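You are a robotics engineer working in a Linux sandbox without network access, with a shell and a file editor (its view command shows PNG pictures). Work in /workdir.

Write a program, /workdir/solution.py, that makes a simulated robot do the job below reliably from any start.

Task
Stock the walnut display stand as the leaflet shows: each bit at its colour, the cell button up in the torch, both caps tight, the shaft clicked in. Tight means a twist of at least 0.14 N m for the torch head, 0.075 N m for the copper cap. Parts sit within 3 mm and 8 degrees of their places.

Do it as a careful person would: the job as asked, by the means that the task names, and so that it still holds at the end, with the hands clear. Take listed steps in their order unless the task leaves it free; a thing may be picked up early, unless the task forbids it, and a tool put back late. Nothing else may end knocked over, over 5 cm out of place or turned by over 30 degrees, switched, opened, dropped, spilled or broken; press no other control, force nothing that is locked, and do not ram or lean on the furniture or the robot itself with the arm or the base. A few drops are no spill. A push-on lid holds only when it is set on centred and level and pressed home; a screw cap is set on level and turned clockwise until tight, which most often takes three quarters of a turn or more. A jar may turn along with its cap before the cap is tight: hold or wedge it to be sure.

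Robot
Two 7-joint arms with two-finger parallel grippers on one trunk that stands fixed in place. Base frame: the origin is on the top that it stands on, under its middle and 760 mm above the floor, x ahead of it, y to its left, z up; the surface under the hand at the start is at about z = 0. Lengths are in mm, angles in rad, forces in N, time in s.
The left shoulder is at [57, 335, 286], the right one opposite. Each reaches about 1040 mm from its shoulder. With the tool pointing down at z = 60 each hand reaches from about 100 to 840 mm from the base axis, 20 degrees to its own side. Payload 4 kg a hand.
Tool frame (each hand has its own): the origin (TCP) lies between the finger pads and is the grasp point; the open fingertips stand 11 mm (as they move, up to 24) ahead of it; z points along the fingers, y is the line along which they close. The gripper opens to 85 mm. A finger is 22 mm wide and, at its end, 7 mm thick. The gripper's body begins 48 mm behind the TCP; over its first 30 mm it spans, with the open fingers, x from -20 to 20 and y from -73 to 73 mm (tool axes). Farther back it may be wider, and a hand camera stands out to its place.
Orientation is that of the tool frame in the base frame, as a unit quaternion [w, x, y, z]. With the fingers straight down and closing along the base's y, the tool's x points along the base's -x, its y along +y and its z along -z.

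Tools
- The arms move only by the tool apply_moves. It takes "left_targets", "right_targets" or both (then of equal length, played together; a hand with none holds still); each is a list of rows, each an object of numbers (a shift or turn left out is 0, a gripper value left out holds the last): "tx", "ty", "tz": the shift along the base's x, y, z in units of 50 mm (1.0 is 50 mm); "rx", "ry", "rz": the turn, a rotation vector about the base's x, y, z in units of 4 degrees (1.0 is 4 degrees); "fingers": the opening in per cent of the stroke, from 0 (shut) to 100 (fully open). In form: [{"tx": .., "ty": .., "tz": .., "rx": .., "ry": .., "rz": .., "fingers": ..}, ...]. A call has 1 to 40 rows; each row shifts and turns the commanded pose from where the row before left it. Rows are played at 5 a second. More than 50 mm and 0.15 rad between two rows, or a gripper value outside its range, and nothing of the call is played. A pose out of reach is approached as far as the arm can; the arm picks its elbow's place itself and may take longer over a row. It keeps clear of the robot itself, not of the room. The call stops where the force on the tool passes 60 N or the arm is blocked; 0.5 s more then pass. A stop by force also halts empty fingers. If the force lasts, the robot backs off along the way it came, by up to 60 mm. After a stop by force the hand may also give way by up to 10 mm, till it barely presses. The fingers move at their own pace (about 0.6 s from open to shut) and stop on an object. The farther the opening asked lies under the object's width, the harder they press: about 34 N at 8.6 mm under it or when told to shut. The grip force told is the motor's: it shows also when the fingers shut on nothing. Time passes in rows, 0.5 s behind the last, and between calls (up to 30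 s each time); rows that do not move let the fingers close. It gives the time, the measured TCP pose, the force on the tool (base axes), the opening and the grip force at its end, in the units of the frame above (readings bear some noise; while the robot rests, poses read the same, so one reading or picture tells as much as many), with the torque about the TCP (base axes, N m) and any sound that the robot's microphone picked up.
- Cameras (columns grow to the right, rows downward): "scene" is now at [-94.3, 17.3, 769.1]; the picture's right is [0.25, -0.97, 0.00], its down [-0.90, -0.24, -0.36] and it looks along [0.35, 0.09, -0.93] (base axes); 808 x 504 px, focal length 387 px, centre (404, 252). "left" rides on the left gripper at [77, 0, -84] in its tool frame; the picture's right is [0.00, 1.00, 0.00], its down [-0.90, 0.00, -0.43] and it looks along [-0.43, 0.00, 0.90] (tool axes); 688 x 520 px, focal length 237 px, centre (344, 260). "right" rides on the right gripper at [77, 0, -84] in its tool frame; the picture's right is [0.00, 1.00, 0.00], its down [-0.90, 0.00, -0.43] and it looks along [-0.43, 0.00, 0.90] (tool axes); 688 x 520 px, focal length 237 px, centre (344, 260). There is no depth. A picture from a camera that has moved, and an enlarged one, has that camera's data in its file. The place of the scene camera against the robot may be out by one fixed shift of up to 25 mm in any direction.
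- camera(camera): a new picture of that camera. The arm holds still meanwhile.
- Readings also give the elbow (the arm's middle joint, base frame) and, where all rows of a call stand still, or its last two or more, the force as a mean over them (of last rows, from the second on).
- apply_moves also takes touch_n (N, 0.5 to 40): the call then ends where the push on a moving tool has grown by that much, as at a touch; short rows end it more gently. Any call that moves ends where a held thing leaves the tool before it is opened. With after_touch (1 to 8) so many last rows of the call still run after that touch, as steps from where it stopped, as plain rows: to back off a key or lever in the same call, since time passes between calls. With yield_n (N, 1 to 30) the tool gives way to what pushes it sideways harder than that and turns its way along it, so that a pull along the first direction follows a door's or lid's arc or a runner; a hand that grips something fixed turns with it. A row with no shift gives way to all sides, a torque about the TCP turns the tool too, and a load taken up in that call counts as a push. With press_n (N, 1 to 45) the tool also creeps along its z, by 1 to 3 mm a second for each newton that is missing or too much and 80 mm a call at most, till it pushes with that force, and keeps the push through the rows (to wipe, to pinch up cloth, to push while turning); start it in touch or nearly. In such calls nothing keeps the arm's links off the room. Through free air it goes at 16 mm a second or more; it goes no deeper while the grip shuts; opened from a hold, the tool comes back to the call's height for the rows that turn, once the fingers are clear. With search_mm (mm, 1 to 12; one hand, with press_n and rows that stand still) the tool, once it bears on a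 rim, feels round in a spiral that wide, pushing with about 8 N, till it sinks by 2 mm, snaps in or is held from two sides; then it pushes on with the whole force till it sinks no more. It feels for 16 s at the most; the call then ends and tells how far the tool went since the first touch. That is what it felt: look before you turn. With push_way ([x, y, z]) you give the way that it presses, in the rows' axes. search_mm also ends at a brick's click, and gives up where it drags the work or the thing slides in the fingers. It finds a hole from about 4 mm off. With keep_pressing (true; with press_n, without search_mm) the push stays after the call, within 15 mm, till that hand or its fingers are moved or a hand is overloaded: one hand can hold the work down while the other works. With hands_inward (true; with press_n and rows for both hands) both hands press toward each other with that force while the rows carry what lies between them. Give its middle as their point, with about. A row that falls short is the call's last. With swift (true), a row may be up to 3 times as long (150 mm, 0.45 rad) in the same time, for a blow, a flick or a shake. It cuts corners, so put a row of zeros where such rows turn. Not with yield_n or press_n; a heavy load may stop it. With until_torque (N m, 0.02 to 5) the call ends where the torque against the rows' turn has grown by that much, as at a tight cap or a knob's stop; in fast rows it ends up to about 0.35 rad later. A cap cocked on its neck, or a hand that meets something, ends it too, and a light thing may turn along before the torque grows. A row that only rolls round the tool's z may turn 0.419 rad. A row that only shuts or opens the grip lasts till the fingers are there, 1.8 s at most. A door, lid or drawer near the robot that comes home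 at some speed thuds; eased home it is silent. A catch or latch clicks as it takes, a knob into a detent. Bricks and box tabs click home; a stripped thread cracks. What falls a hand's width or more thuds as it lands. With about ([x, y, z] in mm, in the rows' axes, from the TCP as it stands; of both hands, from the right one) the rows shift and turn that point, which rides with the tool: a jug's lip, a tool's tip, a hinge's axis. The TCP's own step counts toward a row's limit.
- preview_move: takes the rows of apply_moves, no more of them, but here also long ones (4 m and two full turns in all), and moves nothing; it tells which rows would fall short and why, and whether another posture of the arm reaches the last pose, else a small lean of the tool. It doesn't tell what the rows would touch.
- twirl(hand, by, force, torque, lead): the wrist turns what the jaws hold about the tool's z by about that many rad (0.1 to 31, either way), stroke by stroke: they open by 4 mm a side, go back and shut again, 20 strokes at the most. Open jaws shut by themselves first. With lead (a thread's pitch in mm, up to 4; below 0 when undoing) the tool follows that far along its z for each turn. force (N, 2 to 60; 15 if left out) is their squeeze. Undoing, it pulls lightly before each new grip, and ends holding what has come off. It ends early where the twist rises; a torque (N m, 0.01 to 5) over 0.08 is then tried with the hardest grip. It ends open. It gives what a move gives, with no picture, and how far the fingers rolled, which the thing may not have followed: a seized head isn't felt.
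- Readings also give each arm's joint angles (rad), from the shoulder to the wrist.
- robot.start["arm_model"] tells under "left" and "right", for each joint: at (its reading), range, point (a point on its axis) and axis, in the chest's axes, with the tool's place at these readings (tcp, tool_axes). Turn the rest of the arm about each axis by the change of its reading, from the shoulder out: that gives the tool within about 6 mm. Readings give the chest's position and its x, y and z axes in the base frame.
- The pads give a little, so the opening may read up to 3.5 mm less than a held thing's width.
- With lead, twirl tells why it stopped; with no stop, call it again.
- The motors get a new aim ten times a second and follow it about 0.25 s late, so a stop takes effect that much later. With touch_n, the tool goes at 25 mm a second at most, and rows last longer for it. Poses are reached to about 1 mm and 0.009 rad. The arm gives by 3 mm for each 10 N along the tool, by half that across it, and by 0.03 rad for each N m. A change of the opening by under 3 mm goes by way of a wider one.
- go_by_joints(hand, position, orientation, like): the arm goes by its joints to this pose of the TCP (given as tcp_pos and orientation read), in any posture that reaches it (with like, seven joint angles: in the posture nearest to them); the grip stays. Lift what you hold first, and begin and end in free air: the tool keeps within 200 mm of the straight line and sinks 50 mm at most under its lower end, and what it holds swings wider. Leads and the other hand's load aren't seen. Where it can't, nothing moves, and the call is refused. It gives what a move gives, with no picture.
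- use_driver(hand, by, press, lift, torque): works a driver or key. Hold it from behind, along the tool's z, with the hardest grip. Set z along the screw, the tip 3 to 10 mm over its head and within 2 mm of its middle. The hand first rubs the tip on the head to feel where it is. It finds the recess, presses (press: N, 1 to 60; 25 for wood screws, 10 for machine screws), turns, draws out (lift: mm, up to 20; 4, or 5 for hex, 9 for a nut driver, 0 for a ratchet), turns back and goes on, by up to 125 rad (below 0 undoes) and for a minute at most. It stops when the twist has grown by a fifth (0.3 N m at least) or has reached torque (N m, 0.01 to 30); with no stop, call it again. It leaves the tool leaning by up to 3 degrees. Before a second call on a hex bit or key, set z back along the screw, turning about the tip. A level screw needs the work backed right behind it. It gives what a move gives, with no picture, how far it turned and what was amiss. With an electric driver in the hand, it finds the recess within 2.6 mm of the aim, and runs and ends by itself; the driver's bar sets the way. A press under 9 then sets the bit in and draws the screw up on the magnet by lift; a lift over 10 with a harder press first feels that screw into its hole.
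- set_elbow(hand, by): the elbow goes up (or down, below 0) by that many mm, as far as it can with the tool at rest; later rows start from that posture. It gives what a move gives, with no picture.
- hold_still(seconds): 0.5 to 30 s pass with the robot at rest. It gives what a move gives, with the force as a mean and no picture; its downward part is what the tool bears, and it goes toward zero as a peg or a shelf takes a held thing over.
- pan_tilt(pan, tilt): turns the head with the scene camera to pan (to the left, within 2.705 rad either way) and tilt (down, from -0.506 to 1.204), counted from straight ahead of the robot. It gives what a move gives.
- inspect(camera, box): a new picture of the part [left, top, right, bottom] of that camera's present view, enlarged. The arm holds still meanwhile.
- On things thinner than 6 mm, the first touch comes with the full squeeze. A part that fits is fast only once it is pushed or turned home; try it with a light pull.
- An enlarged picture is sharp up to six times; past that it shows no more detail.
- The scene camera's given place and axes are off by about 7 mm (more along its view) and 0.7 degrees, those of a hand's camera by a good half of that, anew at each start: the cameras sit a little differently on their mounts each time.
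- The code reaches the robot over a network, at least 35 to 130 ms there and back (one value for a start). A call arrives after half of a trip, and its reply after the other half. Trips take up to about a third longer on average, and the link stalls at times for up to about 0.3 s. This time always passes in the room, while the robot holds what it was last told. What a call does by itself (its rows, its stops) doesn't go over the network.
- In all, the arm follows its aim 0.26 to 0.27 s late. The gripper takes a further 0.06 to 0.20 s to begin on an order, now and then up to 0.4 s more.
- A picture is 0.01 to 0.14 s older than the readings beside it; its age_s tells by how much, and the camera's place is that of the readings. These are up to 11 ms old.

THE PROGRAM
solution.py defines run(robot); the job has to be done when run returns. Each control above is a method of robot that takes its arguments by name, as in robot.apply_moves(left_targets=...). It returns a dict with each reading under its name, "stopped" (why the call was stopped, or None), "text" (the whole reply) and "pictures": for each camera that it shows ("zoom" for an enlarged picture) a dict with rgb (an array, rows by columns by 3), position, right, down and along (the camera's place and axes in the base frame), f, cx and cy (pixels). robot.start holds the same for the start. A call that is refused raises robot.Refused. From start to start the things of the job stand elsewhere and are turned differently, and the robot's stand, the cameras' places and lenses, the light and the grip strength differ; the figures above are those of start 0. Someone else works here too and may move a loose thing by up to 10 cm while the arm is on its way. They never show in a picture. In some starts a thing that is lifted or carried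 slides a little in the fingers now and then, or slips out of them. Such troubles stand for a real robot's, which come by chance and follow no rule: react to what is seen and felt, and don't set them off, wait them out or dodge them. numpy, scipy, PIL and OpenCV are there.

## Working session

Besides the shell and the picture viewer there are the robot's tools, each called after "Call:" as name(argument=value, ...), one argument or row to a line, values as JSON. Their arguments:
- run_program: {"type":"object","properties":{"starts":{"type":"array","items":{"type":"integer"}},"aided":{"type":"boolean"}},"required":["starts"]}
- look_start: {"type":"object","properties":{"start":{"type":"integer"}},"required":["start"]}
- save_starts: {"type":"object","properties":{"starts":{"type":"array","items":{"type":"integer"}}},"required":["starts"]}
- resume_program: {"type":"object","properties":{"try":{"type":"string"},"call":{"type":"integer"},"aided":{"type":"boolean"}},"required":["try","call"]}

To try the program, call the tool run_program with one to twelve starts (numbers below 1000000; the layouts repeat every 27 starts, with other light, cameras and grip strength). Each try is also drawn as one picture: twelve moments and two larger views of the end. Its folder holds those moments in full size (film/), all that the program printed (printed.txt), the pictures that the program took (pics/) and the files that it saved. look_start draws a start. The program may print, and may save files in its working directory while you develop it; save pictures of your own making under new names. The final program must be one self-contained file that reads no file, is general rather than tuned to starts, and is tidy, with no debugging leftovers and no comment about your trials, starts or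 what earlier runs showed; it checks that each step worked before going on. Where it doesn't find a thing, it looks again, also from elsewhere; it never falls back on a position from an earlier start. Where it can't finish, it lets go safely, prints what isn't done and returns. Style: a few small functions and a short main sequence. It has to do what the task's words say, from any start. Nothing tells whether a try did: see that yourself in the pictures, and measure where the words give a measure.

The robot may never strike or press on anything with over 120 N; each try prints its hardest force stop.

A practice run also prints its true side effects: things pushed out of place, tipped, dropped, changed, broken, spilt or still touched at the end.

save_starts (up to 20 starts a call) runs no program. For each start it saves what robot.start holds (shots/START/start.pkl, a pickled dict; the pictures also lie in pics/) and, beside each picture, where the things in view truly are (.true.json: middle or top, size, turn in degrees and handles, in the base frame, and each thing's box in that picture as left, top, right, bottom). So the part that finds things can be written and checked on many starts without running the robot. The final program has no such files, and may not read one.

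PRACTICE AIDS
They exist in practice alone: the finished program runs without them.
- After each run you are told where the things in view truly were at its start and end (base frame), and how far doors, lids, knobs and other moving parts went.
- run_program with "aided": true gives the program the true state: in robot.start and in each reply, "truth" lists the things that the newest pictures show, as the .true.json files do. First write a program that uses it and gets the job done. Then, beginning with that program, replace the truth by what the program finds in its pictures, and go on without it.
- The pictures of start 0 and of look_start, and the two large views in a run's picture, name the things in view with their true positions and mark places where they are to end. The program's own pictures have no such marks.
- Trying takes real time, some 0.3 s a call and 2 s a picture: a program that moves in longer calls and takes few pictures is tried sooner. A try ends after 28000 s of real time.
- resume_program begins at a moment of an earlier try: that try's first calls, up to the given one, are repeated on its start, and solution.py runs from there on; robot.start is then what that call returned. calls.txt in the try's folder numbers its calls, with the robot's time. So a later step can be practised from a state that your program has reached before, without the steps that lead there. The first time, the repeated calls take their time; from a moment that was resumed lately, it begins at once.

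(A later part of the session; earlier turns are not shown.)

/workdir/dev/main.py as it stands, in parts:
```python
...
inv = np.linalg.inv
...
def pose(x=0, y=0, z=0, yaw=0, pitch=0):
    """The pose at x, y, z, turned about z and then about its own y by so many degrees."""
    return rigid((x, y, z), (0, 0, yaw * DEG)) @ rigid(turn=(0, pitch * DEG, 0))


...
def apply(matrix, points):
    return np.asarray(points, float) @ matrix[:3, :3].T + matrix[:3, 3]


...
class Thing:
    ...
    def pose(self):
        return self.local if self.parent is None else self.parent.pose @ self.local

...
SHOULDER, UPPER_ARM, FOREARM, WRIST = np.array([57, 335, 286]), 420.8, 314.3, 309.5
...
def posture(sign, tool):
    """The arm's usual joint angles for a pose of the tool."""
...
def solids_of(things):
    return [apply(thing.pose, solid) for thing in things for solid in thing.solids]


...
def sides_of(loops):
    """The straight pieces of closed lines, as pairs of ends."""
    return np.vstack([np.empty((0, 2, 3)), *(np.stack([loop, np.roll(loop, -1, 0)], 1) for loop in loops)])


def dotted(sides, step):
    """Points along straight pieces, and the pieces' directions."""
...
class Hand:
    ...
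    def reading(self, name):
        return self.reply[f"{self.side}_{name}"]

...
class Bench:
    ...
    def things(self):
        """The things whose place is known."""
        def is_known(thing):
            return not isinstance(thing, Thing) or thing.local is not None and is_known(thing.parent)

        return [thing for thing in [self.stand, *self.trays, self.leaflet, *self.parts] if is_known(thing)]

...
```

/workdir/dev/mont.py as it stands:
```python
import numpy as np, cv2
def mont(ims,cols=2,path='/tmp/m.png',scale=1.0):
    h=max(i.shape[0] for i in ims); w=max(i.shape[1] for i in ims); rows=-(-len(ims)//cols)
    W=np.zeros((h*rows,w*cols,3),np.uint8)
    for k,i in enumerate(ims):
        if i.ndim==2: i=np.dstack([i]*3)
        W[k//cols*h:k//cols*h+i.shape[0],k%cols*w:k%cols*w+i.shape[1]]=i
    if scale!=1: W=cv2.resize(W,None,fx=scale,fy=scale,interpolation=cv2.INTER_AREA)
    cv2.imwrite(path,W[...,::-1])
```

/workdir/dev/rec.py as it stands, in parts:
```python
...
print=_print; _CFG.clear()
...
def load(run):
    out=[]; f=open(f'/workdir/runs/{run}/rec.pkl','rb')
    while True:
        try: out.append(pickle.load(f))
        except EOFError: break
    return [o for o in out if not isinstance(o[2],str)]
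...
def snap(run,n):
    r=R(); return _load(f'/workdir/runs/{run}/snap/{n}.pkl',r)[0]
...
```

View /tmp/o.png

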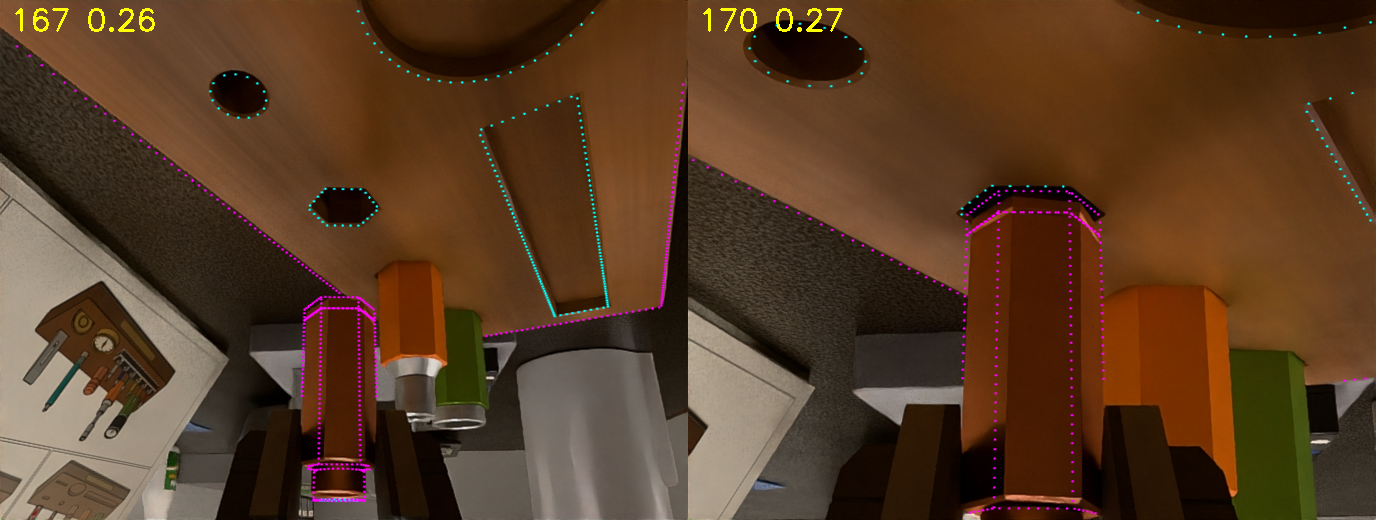

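```bash
cd /workdir/dev; ./lg 024_start102 248 372 | grep -v 'slide \|support\|take_aim\|fit_load\|fit_swing' | cut -c1-260 | grep -v "17 {'touch_n': 5}\|16 {'touch_n': 5}\|l 1 {'touch_n': 5}" | head -90
```

```text
[248 703.2] l 20 [441.5,354.9,55.3] F [-0.7,0.2,-0.1] o 17.1 j7 0.5 
[250 705.6] l 6 {'touch_n': 5} [442.5,355.8,30.7] F [-1.3,0.2,1.3] o 17.1 j7 0.5 @ 6: TOUCH
[250 705.6] insert copper capsule False off [ 1.18 -0.58 8.29] depth 0
[251 706.5] l 1 [442.3,355.5,39.7] F [0.3,0.0,-0.9] o 17.1 j7 0.5 
[252 708.1] l 5 [441.1,355.3,220.3] F [0.0,0.0,-0.7] o 17.1 j7 0.4 
[253 715.0] l go_by 0 [442.3,355.6,220.3] F [0.5,-0.1,-0.6] o 17.1 j7 2.2 
[254 716.7] l 5 [440.9,356.0,54.4] F [-0.3,-0.5,-0.2] o 17.1 j7 2.6 
[256 719.0] l 6 {'touch_n': 5} [441.4,356.3,31.3] F [-0.7,1.1,1.1] o 17.1 j7 2.6 @ 6: TOUCH
[256 719.0] insert copper capsule False off [0.03 0.12 8.95] depth 0
[257 719.8] l 1 [440.9,355.9,40.6] F [0.0,-0.7,-0.1] o 17.1 j7 2.6 
[258 721.3] l 9 {'touch_n': 4} [441.5,356.2,30.7] F [0.0,0.7,2.2] o 17.1 j7 2.6 @ 5: TOUCH
[259 722.9] l 1 [441.5,356.1,30.9] F [1.5,-1.2,1.5] o 29.7 j7 2.6 
[260 724.9] l 7 [441.0,356.4,123.0] F [0.0,-0.3,0.3] o 29.7 j7 2.5 
[260 724.9] PRINT copper capsule: the copper capsule could not be put back
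[260 724.9] --- survey copper capsule
[261 729.5] l 19 [340.0,189.5,390.0] F [0.3,-0.7,-0.4] o 84.9 j7 2.6 
[262 734.1] r 19 [339.3,-189.2,391.1] F [-0.7,0.0,0.7] o 85.2 j7 2.7 
[265 737.4] r 7 [449.7,-401.1,390.2] F [0.1,0.4,0.7] o 85.2 j7 3.1 
[266 739.7] l 7 [450.0,400.5,389.3] F [0.2,-0.3,0.5] o 84.9 j7 2.9 
[269 742.1] l 7 [210.7,330.7,389.3] F [0.3,0.4,-0.3] o 84.9 j7 2.5 
[270 744.8] r 7 [209.5,-329.9,389.9] F [-0.7,0.4,0.0] o 85.2 j7 2.5 
[272 744.8] leads_for copper capsule [[463,333,9]]
[272 744.8] REFUSED go_by_joints it found no way there; nothing moved
[273 756.0] r 2 [209.0,-329.5,460.2] F [-0.9,-0.1,0.6] o 85.2 j7 2.5 
[274 764.1] r go_by 0 [209.7,-329.6,459.7] F [0.0,-0.1,0.8] o 85.2 j7 2.9 
[275 765.1] r 2 [209.7,-330.7,390.4] F [-0.2,0.3,0.3] o 85.2 j7 2.8 
[276 773.1] l go_by 0 [209.6,329.9,390.1] F [0.2,0.9,0.1] o 84.9 j7 2.8 
[278 775.9] l 7 [451.7,400.3,389.6] F [0.5,0.1,0.6] o 84.9 j7 2.9 
[279 778.5] r 7 [450.2,-398.8,388.5] F [-0.4,0.4,-0.1] o 85.2 j7 2.9 
[281 783.4] r go_by 0 [340.0,-189.7,389.7] F [-0.4,-0.6,0.5] o 85.2 j7 2.7 
[282 788.2] l go_by 0 [340.5,190.0,389.6] F [-1.0,-0.5,-0.7] o 84.9 j7 2.7 
[283 788.2] examine copper capsule 0.55 sup 0.62 views 3 (474.8,311.0,9.8 z>121 t90.0 r150)
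[283 788.2] settle copper capsule None (474.8,311.0,8.5 z>121 t90.0 r150)
[284 822.7] r 19 [290.8,-519.9,329.4] F [-0.6,0.1,0.1] o 85.2 j7 1.2 
[286 822.7] plan_move copper capsule left cost 28.9 pick(447.3,357.3,26.6 z>-59 t135.0 r0) put(223.7,33.0,78.6 z>141 t135.0 r180) span 19.6 to stand drop 15
[287 831.9] l 40 [447.1,356.3,157.9] F [0.4,-0.6,1.0] o 48.7 j7 -0.4 
[288 832.7] l 1 [446.1,356.1,123.2] F [-0.3,0.5,-0.2] o 48.7 j7 -0.3 
[290 832.7] refit copper capsule 0.56 (473.8,311.6,8.5 z>121 t90.0 r150)
[290 832.7] refit copper capsule 0.25 (470.9,311.3,9.8 z>118 t90.0 r180)
[290 832.7] refit copper capsule 0.60 (449.9,351.7,8.5 z>-59 t90.0 r30)
[290 832.7] refit copper capsule 0.27 (454.2,354.0,9.8 z>-61 t90.0 r60)
[291 837.7] l 15 {'touch_n': 6} [445.7,356.7,48.0] F [-0.1,-0.1,-0.6] o 28.8 j7 -0.1 
[292 839.0] l 5 {'touch_n': 4} [446.9,356.6,43.0] F [-0.1,-0.6,0.7] o 28.8 j7 -0.1 @ 3: TOUCH
[293 840.3] l 1 [446.0,356.3,43.1] F [0.2,0.3,1.6] o 32.8 j7 -0.1 
[294 842.2] l 6 [445.0,356.4,125.5] F [-0.8,0.4,0.0] o 32.8 j7 -0.3 
[294 842.2] PRINT copper capsule: the copper capsule was missed by the fingers
[294 842.2] --- survey copper capsule
[295 844.4] l 7 [445.1,357.0,389.3] F [-0.8,-0.2,1.1] o 32.8 j7 -1.2 
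[296 856.3] l go_by 0 [339.8,190.0,389.6] F [-0.4,0.2,-0.1] o 32.8 j7 2.7 
[297 860.8] r 19 [340.1,-188.5,389.8] F [0.3,-0.2,-1.2] o 85.2 j7 2.7 
[300 864.5] r 7 [450.1,-400.9,390.0] F [0.3,0.4,0.2] o 85.2 j7 3.1 
[301 867.9] l 7 [449.1,400.7,391.0] F [0.1,-0.4,0.7] o 85.5 j7 3.1 
[304 870.6] l 7 [209.3,331.0,389.6] F [0.2,0.3,0.0] o 85.5 j7 2.5 
[305 873.2] r 7 [209.9,-331.0,391.3] F [-0.6,0.2,0.5] o 85.2 j7 2.5 
[307 873.2] leads_for copper capsule [[460,333,16]]
[308 896.4] r go_by 0 [210.0,-329.7,389.8] F [0.0,-0.5,-0.4] o 85.2 j7 2.8 
[309 904.8] l go_by 0 [210.0,330.4,389.5] F [-0.4,0.7,-0.3] o 85.5 j7 2.8 
[311 907.5] r 7 [450.0,-400.5,390.1] F [0.5,0.1,0.0] o 85.2 j7 2.9 
[312 910.0] l 7 [450.9,399.1,389.8] F [-0.3,0.0,0.5] o 85.5 j7 2.9 
[314 914.9] l go_by 0 [339.8,189.9,390.1] F [-0.1,0.6,0.1] o 85.5 j7 2.7 
[315 919.7] r go_by 0 [340.5,-190.0,389.6] F [-0.4,-0.4,-0.2] o 85.2 j7 2.7 
[316 919.7] examine copper capsule 0.53 sup 0.63 views 3 (475.2,310.9,9.2 z>121 t90.1 r-150)
[316 919.7] settle copper capsule None (475.2,310.9,8.5 z>121 t90.0 r-150)
[317 954.2] r 19 [290.0,-520.7,328.9] F [-0.5,0.2,0.5] o 85.2 j7 1.2 
[319 954.2] plan_move copper capsule left cost 29.9 pick(447.8,357.3,26.6 z>-59 t135.0 r180) put(207.0,26.3,63.9 z>81 t135.0 r0) span 19.6 to stand drop 0
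[320 959.4] l 20 [447.3,357.9,124.4] F [0.0,-0.4,-0.5] o 49.0 j7 2.8 
[322 959.4] refit copper capsule 0.61 (474.1,312.1,8.5 z>121 t90.0 r-150)
[322 959.4] refit copper capsule 0.41 (471.2,310.2,9.8 z>121 t90.0 r-120)
[322 959.4] refit copper capsule 0.57 (450.5,351.8,8.5 z>-59 t90.0 r-30)
[322 959.4] refit copper capsule 0.35 (451.6,352.5,9.8 z>-60 t90.0 r-0)
[323 964.4] l 15 {'touch_n': 6} [445.6,359.5,48.8] F [0.2,-0.3,0.0] o 29.2 j7 3.0 
[324 966.0] l 5 {'touch_n': 4} [446.4,359.2,26.3] F [0.2,0.1,-0.2] o 29.2 j7 3.1 
[325 967.0] l 1 [446.4,359.3,26.4] F [-0.1,-0.5,0.1] o 19.4 j7 3.1 
[326 968.2] l 3 [446.1,359.7,46.0] F [0.2,0.5,1.0] o 0.1 j7 3.0 
[326 968.2] PRINT copper capsule: the copper capsule slipped out of the fingers
[326 968.2] --- survey copper capsule
[327 969.2] l 21 [446.7,359.6,47.1] F [-1.4,-0.7,0.6] o 0.1 j7 3.0 @ 1: the held thing left the tool
[328 973.0] l 11 [446.1,360.7,479.1] F [1.3,-0.2,0.9] o 0.1 j7 1.7 
[329 976.7] l go_by 0 [340.4,190.0,479.6] F [-0.2,0.4,0.1] o 0.1 j7 2.7 
[330 979.0] l 2 [341.4,190.7,391.2] F [-0.5,-0.5,0.4] o 85.2 j7 2.7 
[331 983.6] r 19 [339.1,-188.8,390.1] F [-0.7,0.3,-0.2] o 85.2 j7 2.7 
[334 987.4] r 7 [450.4,-400.5,390.0] F [-0.2,-0.6,-0.3] o 85.2 j7 3.1 
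[335 991.3] l 7 [449.4,400.3,390.9] F [-0.1,0.5,0.9] o 85.2 j7 3.1 
[338 994.0] l 7 [209.7,330.2,390.6] F [-0.1,0.0,-0.6] o 85.2 j7 2.5 
[339 996.7] r 7 [210.0,-330.9,390.1] F [0.2,-1.1,-0.3] o 85.2 j7 2.5 
[341 996.7] leads_for copper capsule [[463,334,10]]
[342 1015.4] l go_by 0 [210.4,329.6,390.2] F [-0.7,0.4,-0.8] o 85.2 j7 2.8 
[343 1023.4] r go_by 0 [209.9,-329.6,390.0] F [-0.1,-0.2,-0.2] o 85.2 j7 2.8 
[345 1026.0] r 7 [449.7,-400.3,389.0] F [0.0,0.2,-0.3] o 85.2 j7 2.9 
[346 1028.5] l 7 [451.0,399.4,388.6] F [-0.4,-0.2,0.3] o 85.2 j7 2.9 
```

```bash
cd /workdir/runs; for d in 02[2-4]_*; do grep -m1 -n 'hardest press' $d/log.txt | sed -E "s/^/$d /; s/ +/ /g" | cut -c1-330; done | head; cd ../dev;  ./lg 024_start72 225 345 | grep -v 'slide \|support\|take_aim' | sed -E 's/hardest press of base,trunk or arm so far/HP/; s/\| stops so far: [0-9]+//' | cut -c1-240 | head -100
```

```text
023_start75 167:[156 483.9] r apply 11 [480.3, -265.7, 182.6] F [0.6, 0.0, -0.2] o 48.9 j7 -0.4 the right forearm leant on something, up to 47 N | hardest press of base, trunk or arm so far: 44 N | stops so far: 1 | stopped in row 10 (right hand): the arm was blocked (forearm on something outside)
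024_start72 316:[269 715.2] l apply 5 {'touch_n': 4} [319.9, -243.7, 67.0] F [0.0, 0.6, -0.1] o 15.4 j7 -2.7 the left wrist leant on something, up to 67 N | hardest press of base, trunk or arm so far: 66 N | stops so far: 1 | stopped in row 5 (left hand): the arm was blocked (hand on something outside)
[225 588.1] r 2 [278.1,-65.5,244.9] F [-1.1,-0.3,-0.4] o 20.3 j7 -1.5 
[226 594.7] r go_by 0 [276.3,-67.0,244.0] F [-0.5,0.0,0.1] o 20.3 j7 -0.5 
[227 597.6] r 11 [334.5,-302.8,148.4] F [-0.1,0.4,0.2] o 35.7 j7 0.9 
[230 599.5] r 2 {'touch_n': 6} [332.2,-303.4,140.7] F [0.5,0.3,-0.4] o 15.5 j7 0.9 
[231 602.6] r 13 {'touch_n': 4} [333.6,-304.1,78.6] F [0.0,0.1,-0.2] o 15.5 j7 0.8 
[232 603.9] r 1 [333.5,-304.1,78.7] F [-0.2,-0.1,-0.1] o 6.1 j7 0.8 
[233 605.0] r 3 [332.5,-303.9,97.8] F [-0.1,0.5,-0.1] o 6.1 j7 0.8 
[234 607.0] r 9 [288.4,-186.0,139.5] F [-0.1,0.7,1.1] o 0.0 j7 0.4 @ 7: the held thing left the tool
[234 607.0] PRINT pry bar: the pry bar slipped out of the fingers
[234 607.0] --- survey pry bar
[235 610.7] r 14 [339.0,-190.9,391.5] F [0.3,1.0,-0.8] o 85.2 j7 2.7 
[236 615.3] l 19 [338.0,186.1,392.0] F [0.0,0.0,-0.1] o 85.2 j7 2.7 
[239 619.0] l 7 [452.7,400.0,390.3] F [-0.6,-0.8,-0.4] o 85.2 j7 3.1 
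[240 622.9] r 7 [453.7,-401.5,388.8] F [0.0,1.0,-0.5] o 85.2 j7 3.1 
[243 625.5] l 7 [207.9,331.5,391.0] F [-0.3,-0.1,0.6] o 85.2 j7 2.5 
[244 627.9] r 7 [209.3,-330.3,388.7] F [0.2,-0.3,0.1] o 85.2 j7 2.5 
[246 627.9] find_board stand 0.26 (262.2,-11.8,0.0 y-109.4 t0.0)
[246 627.9] leads_for pry bar [[314,-245,27],[184,-276,26],[305,-318,22]]
[247 654.4] r go_by 0 [210.4,-329.2,390.0] F [-0.5,0.4,0.2] o 85.2 j7 2.8 
[248 662.4] l go_by 0 [210.7,329.9,389.8] F [-0.4,-0.1,0.9] o 85.2 j7 2.8 
[252 666.1] r 7 [447.5,-398.6,390.6] F [-1.2,-0.5,0.8] o 85.2 j7 2.9 
[253 669.5] l 7 [449.7,398.5,388.6] F [0.3,0.6,0.3] o 85.2 j7 2.9 
[256 674.5] l go_by 0 [339.5,190.3,389.9] F [0.0,0.2,-0.6] o 85.2 j7 2.7 
[257 679.2] r go_by 0 [339.8,-190.0,390.6] F [0.5,0.0,0.6] o 85.2 j7 2.7 
[260 679.2] examine pry bar 0.47 sup 0.53 views 3 (320.7,-293.2,26.9 z>96 t89.6 r-179)
[260 679.2] examine pry bar 0.35 sup 0.39 views 2 (175.9,-253.8,92.2 z>-78 t150.3 r-167)
[260 679.2] examine pry bar 0.51 sup 0.61 views 3 (320.5,-293.7,26.7 z>96 t89.4 r-177)
[260 679.2] settle pry bar None (320.5,-293.7,27.0 z>96 t90.0 r-180)
[261 695.6] r 19 [291.6,-522.1,328.6] F [-0.6,-1.4,0.0] o 85.2 j7 1.2 
[263 695.6] plan_move pry bar left cost 21.3 pick(314.8,-243.7,40.9 z>-84 t115.0 r180) put(250.7,-128.5,60.3 z>71 t155.0 r0) span 6.0 to stand drop 0
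[264 705.0] l 40 [323.3,-118.7,241.6] F [0.3,0.3,0.1] o 35.2 j7 -2.0 
[265 709.3] l 18 [317.1,-240.7,118.8] F [-1.0,-0.9,0.3] o 35.2 j7 -2.8 
[267 709.3] refit pry bar 0.79 (320.3,-289.4,27.0 z>96 t90.0 r-180)
[267 709.3] refit pry bar 0.61 (310.3,-200.0,27.0 z>-84 t90.0 r-0)
[268 713.7] l 12 {'touch_n': 6} [318.0,-236.8,62.0] F [0.1,-0.8,0.5] o 15.4 j7 -2.7 
[269 715.2] l 5 {'touch_n': 4} [319.9,-243.7,67.0] F [0.0,0.6,-0.1] o 15.4 j7 -2.7 the left wrist leant on something,up to 67 N | HP: 66 N  | @ 5: the arm was blocked (hand on something outside)
[270 716.5] l 1 [320.5,-244.4,66.7] F [0.5,1.0,-0.7] o 19.4 j7 -2.7 the left wrist leant on something,up to 17 N | HP: 66 N 
[271 717.9] l 4 [320.7,-242.4,118.1] F [-0.5,1.0,0.1] o 19.4 j7 -2.7 the left wrist leant on something,up to 8 N | HP: 66 N 
[271 717.9] PRINT pry bar: the pry bar was missed by the fingers
[271 717.9] --- survey pry bar
[272 726.9] l 40 [335.0,49.8,319.9] F [-0.3,-0.4,-0.8] o 85.2 j7 0.1 HP: 66 N 
[273 731.1] l 18 [342.1,188.4,387.9] F [0.4,0.5,-1.1] o 85.2 j7 2.7 HP: 66 N 
[274 736.4] r 19 [341.6,-191.9,389.5] F [0.2,-0.5,0.6] o 85.2 j7 2.7 HP: 66 N 
[277 740.1] l 7 [450.8,398.8,385.6] F [-0.1,-0.8,0.1] o 85.2 j7 3.1 HP: 66 N 
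[278 744.4] r 7 [449.8,-400.7,389.8] F [-0.3,0.2,0.4] o 85.2 j7 3.1 HP: 66 N 
[281 747.0] l 7 [209.0,328.1,388.8] F [-0.9,-0.1,0.9] o 85.2 j7 2.5 HP: 66 N 
[282 749.5] r 7 [206.2,-331.6,391.9] F [0.4,-0.7,-0.1] o 85.2 j7 2.5 HP: 66 N 
[284 749.5] find_board stand 0.24 (262.0,-11.7,0.0 y-109.5 t0.0)
[284 749.5] leads_for pry bar [[314,-244,28]]
[285 775.3] l go_by 0 [210.3,329.3,390.1] F [0.7,0.6,0.4] o 85.2 j7 2.8 HP: 66 N 
[286 783.3] r go_by 0 [210.1,-329.9,389.7] F [0.4,0.9,0.7] o 85.2 j7 2.8 HP: 66 N 
[288 786.8] l 7 [448.3,399.4,393.2] F [0.2,0.2,-0.4] o 85.2 j7 2.9 HP: 66 N 
[289 790.2] r 7 [447.2,-399.7,389.8] F [0.0,0.0,0.3] o 85.2 j7 2.9 HP: 66 N 
[291 795.0] l go_by 0 [339.5,190.2,389.8] F [-0.1,-0.5,-0.6] o 85.2 j7 2.7 HP: 66 N 
[292 799.7] r go_by 0 [339.7,-189.9,390.4] F [0.0,-0.4,0.1] o 85.2 j7 2.7 HP: 66 N 
[293 799.7] examine pry bar 0.48 sup 0.55 views 3 (320.1,-293.6,27.2 z>96 t89.2 r-176)
[293 799.7] settle pry bar None (320.1,-293.6,27.2 z>96 t89.2 r-176)
[294 824.9] l 19 [289.4,521.1,330.2] F [0.7,-0.1,0.6] o 85.2 j7 1.2 HP: 66 N 
[296 824.9] plan_move pry bar right cost 22.5 pick(313.9,-225.1,48.1 z>-90 t145.6 r-7) put(333.1,-325.7,74.1 z>90 t125.0 r180) span 6.0 to beige tray drop 0
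[297 828.4] r 13 [311.7,-225.4,126.8] F [0.1,-0.7,-0.6] o 35.7 j7 0.7 HP: 66 N 
[299 828.4] refit pry bar 0.54 (320.3,-292.7,27.2 z>96 t89.2 r-176)
[299 828.4] refit pry bar 0.44 (309.5,-196.8,28.5 z>-84 t90.8 r-4)
[300 832.2] r 12 {'touch_n': 6} [313.1,-224.2,72.0] F [-0.1,-0.2,0.4] o 15.6 j7 0.7 HP: 66 N 
[301 834.0] r 5 {'touch_n': 4} [313.2,-224.2,48.5] F [0.3,-0.3,0.1] o 15.6 j7 0.6 HP: 66 N 
[302 835.2] r 1 [313.3,-224.4,48.9] F [-0.2,0.5,-0.1] o 5.9 j7 0.6 HP: 66 N 
[303 836.5] r 3 [313.3,-224.5,68.3] F [-0.1,0.1,-0.2] o 5.9 j7 0.7 HP: 66 N 
[304 840.6] r 14 [332.7,-325.8,119.6] F [0.4,-0.4,-0.9] o 5.9 j7 2.7 HP: 66 N 
[305 840.6] fit_load pry bar 0.58 moved [-0.35 -0.08 -0.35] [ 0.07 -0.64 0.1 ]
[306 842.9] r 7 {'touch_n': 5} [331.9,-326.7,89.8] F [0.3,0.4,-0.6] o 5.9 j7 2.8 HP: 66 N 
[307 844.5] r 13 {'touch_n': 5} [332.3,-327.1,88.4] F [-0.5,0.5,-1.0] o 5.9 j7 2.8 HP: 66 N  | @ 5: TOUCH
[308 844.5] fit_load pry bar 0.57 moved [-0.15 0.09 -0.12] [-0.05 -0.46 -0.07]
[308 844.5] fit_swing pry bar moved [-0.85 0. -0.99]
[309 846.4] r 1 {'touch_n': 5} [333.8,-328.3,88.3] F [-1.4,0.0,0.7] o 5.9 j7 2.8 HP: 66 N 
[310 849.0] r 12 {'touch_n': 5} [334.4,-328.1,74.8] F [0.0,0.6,0.8] o 5.9 j7 2.8 HP: 66 N  | @ 10: TOUCH
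[311 850.4] r 2 {'touch_n': 10} [333.6,-327.4,75.0] F [-0.7,-0.6,1.3] o 5.9 j7 2.8 HP: 66 N  | @ 2: TOUCH
[311 850.4] insert pry bar True off [ 0.07 -0.37 1.03] depth 12.0
[312 851.6] r 1 [333.7,-326.4,75.0] F [-0.4,0.7,0.1] o 16.0 j7 2.8 HP: 66 N 
[313 853.2] r 5 [335.0,-328.0,145.0] F [0.1,-0.4,0.9] o 16.0 j7 2.7 HP: 66 N 
[314 853.2] refit pry bar 0.66 (333.5,-305.0,5.0 y-90.1 t0.0)
[316 853.2] plan_move pry bar right cost 3.5 pick(333.5,-301.2,77.5 z>-90 t165.0 r0) put(256.3,-111.8,82.5 z>-109 t165.0 r0) span 6.0 to stand drop 0
[317 856.8] r 10 [333.6,-300.4,147.8] F [0.1,0.6,-0.3] o 34.8 j7 1.0 HP: 66 N 
[320 858.7] r 2 {'touch_n': 6} [333.4,-299.2,137.9] F [-0.1,0.7,-0.5] o 14.7 j7 1.0 HP: 66 N 
[321 861.9] r 13 {'touch_n': 4} [333.5,-299.1,78.2] F [-0.6,0.4,-0.4] o 14.7 j7 0.9 HP: 66 N 
[322 862.9] r 1 [333.5,-299.1,78.1] F [0.8,-0.1,0.2] o 6.0 j7 0.9 HP: 66 N 
[323 864.1] r 3 [332.5,-299.7,98.8] F [0.6,0.1,0.0] o 6.0 j7 1.0 HP: 66 N 
[324 866.6] r 9 [255.5,-110.7,138.4] F [0.5,-0.2,-0.4] o 6.0 j7 0.3 HP: 66 N 
[325 866.6] fit_load pry bar 0.62 moved [-0.51 0.04 0.09] [-0. -0.23 0. ]
[326 868.9] r 7 {'touch_n': 5} [256.9,-111.5,108.3] F [0.0,0.4,-0.3] o 6.0 j7 0.3 HP: 66 N 
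[327 872.7] r 17 {'touch_n': 5} [257.2,-111.3,83.2] F [0.7,0.5,0.3] o 6.0 j7 0.3 HP: 66 N  | @ 16: TOUCH
[327 872.7] insert pry bar True off [ 0.22 -0.25 0.24] depth 22
[328 873.9] r 1 [257.2,-111.3,83.2] F [-0.4,0.7,0.8] o 16.0 j7 0.3 HP: 66 N 
[329 875.5] r 5 [255.1,-110.4,153.9] F [-0.2,-0.5,-0.2] o 16.0 j7 0.3 HP: 66 N 
[330 875.5] refit pry bar 0.57 (255.2,-117.6,10.0 y-109.4 t0.0)
[330 875.5] ===== bit rail
[332 875.5] plan_move bit rail right cost 5.6 pick(209.8,185.4,53.2 y-89.8 t180.0) put(241.6,10.4,60.2 y-109.5 t180.0) span 20.0 to stand drop 0
[333 878.9] r 11 [209.8,184.9,122.7] F [-0.4,-0.1,-0.6] o 48.7 j7 0.2 HP: 66 N 
[336 882.5] r 12 {'touch_n': 6} [209.5,184.8,67.1] F [-0.2,-0.4,0.3] o 28.6 j7 0.2 HP: 66 N 
[337 883.8] r 3 {'touch_n': 4} [210.6,184.0,52.0] F [0.4,0.2,-0.1] o 28.6 j7 0.2 HP: 66 N 
[338 885.0] r 1 [210.8,184.2,52.4] F [0.6,0.0,0.8] o 20.0 j7 0.2 HP: 66 N 
[339 886.2] r 3 [210.0,184.3,73.4] F [0.5,-0.3,0.0] o 20.0 j7 0.2 HP: 66 N 
```

```bash
cd /workdir/dev; cat > t41.py <<'E'
exec(open('rec.py').read())
run='024_start72'; rec=load(run); b=snap(run,234)
h=b.hands[1]
for n in (265,268,269,270):
    h.reply=rec[n][2]; T=h.measured; w=apply(T,[0,0,-WRIST]); el=np.array(h.reading('elbow'))
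    print(n,'wrist',w,'elbow',el,'q',np.array(h.reading('joint angles')), 'model',posture(1,T))
    for t in b.things():
        pts=np.vstack([dotted(sides_of(np.split(s,2)),2)[0] for s in solids_of([t])]); L=apply(inv(T),pts)
        m=(L[:,2]<-150)&(L[:,2]>-420)
        if m.any():
            r=np.hypot(L[m,0],L[m,1]); k=r.argmin()
            if r[k]<95: print('   ',t.name,round(r[k],1),L[m][k],pts[m][k])
print(b.leaflet.pose[:2,3])
E
timeout 200 python3 t41.py | head -40; ls ../runs/024_start72/film
```

```text
265 wrist [285.77  37.68 250.38] elbow [355.1 159.4 533. ] q [ 0.54  0.95 -0.52  2.11 -2.72  0.8  -2.79] model [ 0.6   0.92 -0.44  2.1  -2.68  0.81 -2.88]
    pen 69.5 [ -65.35   23.5  -163.21] [274.21 -68.9  129.  ]
268 wrist [286.83  41.33 194.16] elbow [381.2 135.5 476.3] q [ 0.56  1.1  -0.48  2.08 -2.69  0.9  -2.72] model [ 0.62  1.06 -0.39  2.08 -2.66  0.92 -2.83]
    driver handle 88.2 [ -86.97  -14.74 -242.74] [304.02  19.88  87.  ]
    copper capsule 91.1 [ -91.01    3.55 -190.39] [290.92 -27.5   61.  ]
    copper cap 80.4 [ -80.22    5.49 -194.5 ] [289.1  -28.6   72.51]
    torch head 94.2 [ -89.3   -30.13 -287.28] [314.71  62.61 103.9 ]
    extension shaft 45.5 [ -43.1   -14.54 -263.42] [303.84  19.82 135.5 ]
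    pen 27.3 [ -13.47   23.78 -185.41] [275.04 -67.12 129.  ]
269 wrist [286.63  38.44 189.8 ] elbow [383.4 136.  472.5] q [ 0.56  1.12 -0.48  2.07 -2.68  0.93 -2.7 ] model [ 0.63  1.08 -0.39  2.07 -2.66  0.95 -2.81]
    driver handle 87.6 [ -86.58  -13.   -249.92] [304.02  19.88  87.  ]
    copper capsule 92.1 [ -91.94    5.7  -197.83] [290.92 -27.5   61.  ]
    copper cap 81.3 [ -80.98    7.37 -201.59] [289.1  -28.6   72.51]
    torch head 92.3 [ -87.79  -28.59 -294.43] [314.71  62.61 103.9 ]
    extension shaft 44.2 [ -42.5   -12.31 -270.24] [302.14  20.83 135.5 ]
    pen 28.1 [ -14.17   24.22 -190.39] [275.04 -67.12 129.  ]
270 wrist [287.84  37.62 189.93] elbow [381.9 134.8 472.6] q [ 0.56  1.12 -0.48  2.07 -2.68  0.92 -2.7 ] model [ 0.63  1.08 -0.39  2.06 -2.65  0.95 -2.82]
    driver handle 87.8 [ -86.91  -12.4  -250.64] [304.02  19.88  87.  ]
    copper capsule 92.5 [ -92.27    6.17 -198.5 ] [290.92 -27.5   61.  ]
    copper cap 81.7 [ -81.32    7.9  -202.27] [289.1  -28.6   72.51]
    torch head 92.4 [ -88.11  -27.91 -295.18] [314.71  62.61 103.9 ]
    extension shaft 44.4 [ -42.86  -11.47 -271.02] [302.14  20.83 135.5 ]
    pen 29.0 [ -14.58   25.04 -191.14] [275.04 -67.12 129.  ]
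[380.66  -0.08]
00_0s.png
01_29s.png
02_62s.png
03_125s.png
04_180s.png
05_227s.png
06_361s.png
07_498s.png
08_615s.png
09_775s.png
10_1050s.png
11_1264s.png
```

```bash
cd /workdir/runs; for n in 'beige tray' 'grey tray' leaflet; do echo "$n first:"; for d in 02[2-4]_*; do grep -m1 "find_board $n" $d/log.txt | awk '{for(i=1;i<=NF;i++) if ($i ~ /^0\.[0-9][0-9]$/) printf "%s ", $i}'; done | tr ' ' '\n' | sort | tr '\n' ' '; echo; done; echo "stand later:"; for d in 02[2-4]_*; do grep -A1 -- '' $d/log.txt | awk '/survey/{s++} s>1 && /slide stand/ && f {print $6; f=0} /survey/{f=1}' ; done | sort | tr '\n' ' '; echo; cd ../dev; ./lh 024_start69 30 110 | grep -v support | cut -c1-150 | head -40; ./lg 024_start105 285 380 | grep -v 'slide \|take_aim\|go_by\| 7 \[' | cut -c1-200 | head -70
```

```text
beige tray first:
0.36 0.37 0.40 0.42 0.44 0.45 0.47 0.49 0.50 0.50 0.50 0.52 0.52 0.52 0.52 0.52 0.52 0.54 0.56 
grey tray first:
0.29 0.32 0.35 0.36 0.36 0.37 0.37 0.37 0.37 0.38 0.38 0.39 0.39 0.39 0.40 0.40 0.41 0.42 0.43 
leaflet first:
0.31 0.37 0.37 0.40 0.41 0.41 0.41 0.41 0.42 0.44 0.44 0.44 0.45 0.47 0.47 0.47 0.47 0.51 0.52 
stand later:
(158.1,89.6,0.0 (158.1,90.0,0.0 (183.4,33.7,0.0 (183.5,34.3,0.0 (183.7,34.1,0.0 (183.8,34.2,0.0 (227.0,69.2,0.0 (227.0,69.6,0.0 (231.3,23.5,0.0 (231.3,23.5,0.0 (237.3,134.1,0.0 (237.4,133.7,0.0 (237.4,134.1,0.0 (237.5,133.6,0.0 (262.0,-11.7,0.0 (262.2,-11.6,0.0 (262.2,-11.8,0.0 (270.6,-14.4,0.0 
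[ 41 78.6] calibrate True (270.0,-13.9,0.0 y-84.6 t0.0) [-3.85 -1.26 -4.93][-0.39 -0.4 0.15] [-2.99 0.61 0.47][-0.08 0.01 0.06]
[ 41 78.6] --- survey torch barrel
[ 41 78.6] find_board beige tray 0.42 (273.4,-255.3,0.0 y-89.9 t0.0)
[ 41 78.6] find_board grey tray 0.29 (250.5,233.6,0.0 y-96.0 t0.0)
[ 41 78.6] find_board leaflet 0.44 (380.6,0.1,0.0 y-89.9 t0.0)
[ 41 78.6] leads_for torch barrel [[441,-267,36]]
[ 41 78.6] leads_for driver handle [[423,253,38],[261,-387,12]]
[ 41 78.6] leads_for copper capsule [[193,-342,25],[262,-383,10]]
[ 61 138.0] examine torch barrel 0.55 sup 0.49 views 4 (442.0,-267.8,0.6 y-174.8 t0.4)
[ 61 138.0] examine driver handle 0.61 sup 0.48 views 4 (423.5,253.0,1.3 y-103.4 t0.2)
[ 61 138.0] examine driver handle 0.41 sup 0.30 views 3 (285.8,-386.9,9.8 z>-179 t85.4 r-87)
[ 61 138.0] examine copper capsule 0.58 sup 0.50 views 2 (194.7,-340.9,0.6 y-86.5 t0.4)
[ 61 138.0] examine copper capsule 0.38 sup 0.27 views 3 (265.1,-386.1,50.6 z>6 t158.2 r-168)
[ 61 138.0] settle driver handle None (423.4,252.9,0.0 y-103.4 t0.0)
[ 61 138.0] settle copper capsule None (194.5,-340.9,0.0 y-86.5 t0.0)
[ 61 138.0] settle torch barrel None (441.8,-267.8,0.0 y-174.8 t0.0)
[ 61 138.0] PRINT Not seen so far: grey tray
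[ 76 205.8] find_board grey tray 0.27 (250.7,233.6,0.0 y-96.0 t0.0)
[ 76 205.8] PRINT Not seen so far: grey tray
[ 76 205.8] ===== torch barrel
[ 79 228.4] plan_move torch barrel right cost 3.3 pick(443.9,-270.8,59.0 z>125 t165.0 r180) put(291.6,88.7,69.0 z>156 t165.0 r180) span 24.0 to stand 
[ 82 232.2] refit torch barrel 0.57 (440.5,-267.4,0.0 y-175.3 t0.0)
[ 82 232.2] refit torch barrel 0.53 (440.2,-267.0,71.0 y-175.6 t180.0)
[ 88 245.1] fit_load torch barrel 0.45 moved [-0.06 0.14 0.03] [-0.09 0.14 -0.02]
[ 91 248.5] fit_load torch barrel 0.48 moved [ 0.05 0.09 -0.05] [-0.07 0.24 -0.02]
[ 94 254.7] insert torch barrel True off [-0.08 0.59 2.25] depth 22
[ 97 257.8] refit torch barrel 0.49 (288.5,90.4,10.0 y-144.4 t0.0)
[ 97 257.8] ===== driver handle
[100 262.9] plan_move driver handle left cost 3.6 pick(424.3,256.8,55.2 z>-103 t165.0 r-180) put(297.0,36.4,65.2 z>156 t165.0 r180) span 21.0 to stand
[103 266.2] refit driver handle 0.59 (423.4,253.6,0.0 y-103.2 t0.0)
[103 266.2] refit driver handle 0.40 (421.2,250.0,77.0 y-97.2 t180.0)
[109 277.8] fit_load driver handle 0.55 moved [-0.03 -0.06 0.11] [-0.05 -0.01 -0.01]
[286 740.0] l 27 [292.8,517.9,330.1] F [-0.5,0.4,-0.5] o 29.9 j7 1.2 
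[288 740.0] plan_move bit rail right cost 9.2 pick(305.0,-481.0,34.2 y-120.0 t180.0) put(176.2,58.5,60.2 y72.6 t180.0) span 20.0 to stand drop 0
[289 741.2] r 2 [287.2,-518.7,400.7] F [0.6,-0.3,-0.2] o 16.1 j7 0.6 
[291 750.0] r 9 [302.9,-479.6,123.9] F [0.7,0.0,0.6] o 48.6 j7 1.7 
[293 750.0] support ['bit rail'] 0.23
[293 750.0] refit bit rail 0.63 (318.6,-456.6,0.0 y-119.5 t0.0)
[293 750.0] refit bit rail 0.55 (318.6,-456.7,16.0 y-119.5 t180.0)
[294 754.5] r 16 {'touch_n': 6} [303.4,-483.1,48.7] F [0.2,0.0,-0.1] o 28.7 j7 1.8 
[295 755.7] r 3 {'touch_n': 4} [303.1,-482.5,33.7] F [0.2,0.1,-0.2] o 28.7 j7 1.8 
[296 756.9] r 1 [303.1,-482.5,33.9] F [0.5,-0.1,0.4] o 20.0 j7 1.8 
[297 758.1] r 3 [304.0,-483.4,54.1] F [0.9,-0.1,0.6] o 20.0 j7 1.8 
[298 760.5] r 27 [301.8,-388.7,143.4] F [-0.2,0.3,-0.7] o 0.0 j7 1.8 @ 8: the held thing left the tool
[298 760.5] PRINT bit rail: the bit rail slipped out of the fingers
[298 760.5] --- survey bit rail
[299 763.6] r 12 [339.4,-188.4,388.6] F [0.7,1.1,-0.3] o 85.3 j7 2.7 
[300 768.9] l 19 [341.5,188.2,390.8] F [0.4,-0.6,0.0] o 85.3 j7 2.7 
[310 780.0] find_board stand 0.31 (158.1,90.1,0.0 y72.5 t0.0)
[310 780.0] find_board leaflet 0.35 (330.2,100.5,0.0 y-90.0 t0.0)
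[310 780.0] leads_for bit rail [[355,-506,10],[76,-276,65]]
[320 830.8] examine bit rail 0.51 sup 0.59 views 3 (347.6,-505.0,9.8 z>-12 t90.8 r-89)
[320 830.8] settle bit rail None (347.6,-505.0,10.0 z>-12 t90.0 r-90)
[321 864.1] l 19 [291.2,520.1,328.6] F [-0.9,-0.2,0.4] o 85.3 j7 1.2 
[323 864.1] plan_move bit rail right cost 64.5 pick(357.4,-497.4,26.9 z>-102 t135.0 r-0) put(251.6,-5.4,74.4 z>-60 t135.0 r180) span 16.0 to None drop 0
[324 868.2] r 16 [356.3,-497.9,125.4] F [-0.6,-0.2,0.1] o 45.5 j7 0.8 
[326 868.2] support ['bit rail'] 0.15
[326 868.2] refit bit rail 0.47 (347.1,-503.1,10.0 z>-12 t90.0 r-90)
[326 868.2] refit bit rail 0.46 (362.7,-506.4,10.0 z>168 t90.0 r-90)
[327 872.5] r 15 {'touch_n': 6} [357.5,-496.4,54.0] F [-0.3,0.7,2.8] o 25.2 j7 0.7 
[328 873.5] r 6 {'touch_n': 4} [357.6,-496.2,54.0] F [-0.2,0.0,2.3] o 25.2 j7 0.7 @ 2: TOUCH
[329 874.9] r 1 [357.5,-496.2,54.0] F [0.0,0.4,-0.5] o 29.0 j7 0.7 
[330 876.5] r 5 [356.5,-496.2,124.4] F [0.3,0.0,0.2] o 29.0 j7 0.8 
[330 876.5] PRINT bit rail: the bit rail was missed by the fingers
[330 876.5] --- survey bit rail
[333 889.0] l 19 [340.2,190.0,389.2] F [-0.5,0.1,-0.8] o 85.3 j7 2.7 
[343 902.6] find_board stand 0.31 (158.2,89.7,0.0 y72.6 t0.0)
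[343 902.6] find_board leaflet 0.35 (330.7,100.4,0.0 y-90.2 t0.0)
[343 902.6] leads_for bit rail [[292,-489,10]]
[352 953.5] examine bit rail 0.45 sup 0.51 views 3 (283.8,-488.0,9.7 z>-12 t91.8 r-90)
[352 953.5] settle bit rail None (283.8,-488.0,10.0 z>-12 t90.0 r-90)
[353 988.8] l 19 [289.6,521.0,329.7] F [0.7,-0.4,-0.5] o 85.3 j7 1.2 
[355 988.8] plan_move bit rail right cost 57.1 pick(295.3,-472.7,22.1 z>-102 t115.0 r180) put(253.9,-9.5,82.4 z>-60 t155.0 r-0) span 16.0 to None drop 0
[356 993.4] r 15 [294.6,-472.7,122.2] F [-0.3,0.1,0.2] o 45.1 j7 2.9 
[358 993.4] support ['bit rail'] 0.18
[358 993.4] refit bit rail 0.50 (282.6,-488.3,10.0 z>-12 t90.0 r-90)
[358 993.4] refit bit rail 0.52 (298.2,-491.8,10.0 z>168 t90.0 r-90)
[359 997.6] r 15 {'touch_n': 6} [294.1,-471.4,48.6] F [0.0,0.0,-0.2] o 24.9 j7 2.8 
[360 999.5] r 6 {'touch_n': 4} [293.9,-472.1,21.9] F [-0.7,0.2,0.1] o 24.9 j7 2.7 
[361 1000.7] r 1 [294.0,-472.0,21.7] F [-0.2,0.4,0.4] o 15.5 j7 2.7 
[362 1002.0] r 3 [292.8,-472.4,41.9] F [0.0,-0.1,-0.3] o 15.5 j7 2.8 
[363 1008.3] r 27 [254.4,-8.3,116.2] F [0.0,-0.4,-0.5] o 15.5 j7 0.3 
[364 1008.3] fit_load bit rail 0.73 moved [-0.38 0.21 0.09] [ 0.01 -0.31 -0. ]
[365 1010.4] r 6 {'touch_n': 5} [252.9,-8.1,86.6] F [-1.3,0.6,-0.7] o 15.5 j7 0.3 
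[366 1012.4] r 7 {'touch_n': 5} [253.3,-8.5,82.6] F [-0.2,0.0,0.7] o 15.5 j7 0.3 @ 7: TOUCH
[366 1012.4] insert bit rail True off [-0.38 0.99 -0.39] depth 0
[367 1013.9] r 1 [253.3,-8.4,82.5] F [0.3,0.1,-1.2] o 25.2 j7 0.3 
[368 1015.6] r 5 [253.3,-8.8,152.4] F [0.1,0.5,-0.1] o 25.2 j7 0.4 
[369 1044.5] r 15 [291.6,-518.5,329.1] F [0.5,-0.5,0.7] o 25.2 j7 1.2 
[371 1044.5] plan_move bit rail left cost 23.4 pick(238.9,-32.2,74.3 z>30 t135.0 r0) put(450.7,-185.0,32.4 z>-0 t135.0 r180) span 20.0 to None drop 0
[372 1049.6] l 17 [238.0,-29.6,143.3] F [-0.1,0.5,0.6] o 49.6 j7 0.3 
[374 1049.6] support ['bit rail'] 0.14
[374 1049.6] refit bit rail 0.72 (265.2,-13.1,65.0 z>-146 t90.0 r0)
[374 1049.6] refit bit rail 0.76 (252.1,-22.1,65.0 z>30 t90.0 r180)
[375 1051.8] l 4 {'touch_n': 6} [239.8,-31.7,162.9] F [0.1,0.6,0.1] o 29.0 j7 0.3 
[376 1056.1] l 18 {'touch_n': 4} [239.4,-31.2,75.2] F [-0.1,-0.2,-0.2] o 29.0 j7 0.2 
[377 1057.3] l 1 [239.4,-31.1,75.2] F [0.3,-0.2,0.0] o 19.8 j7 0.2 
[378 1058.5] l 3 [239.7,-31.2,95.8] F [-0.7,-0.1,-1.0] o 19.8 j7 0.2 
[379 1064.5] l 26 [450.4,-186.0,64.5] F [0.0,-1.1,-0.6] o 19.8 j7 -2.2 
[380 1064.5] fit_load bit rail 0.52 moved [-0.24 -0.06 -0.37] [-0.02 0.1 -0.02]
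```

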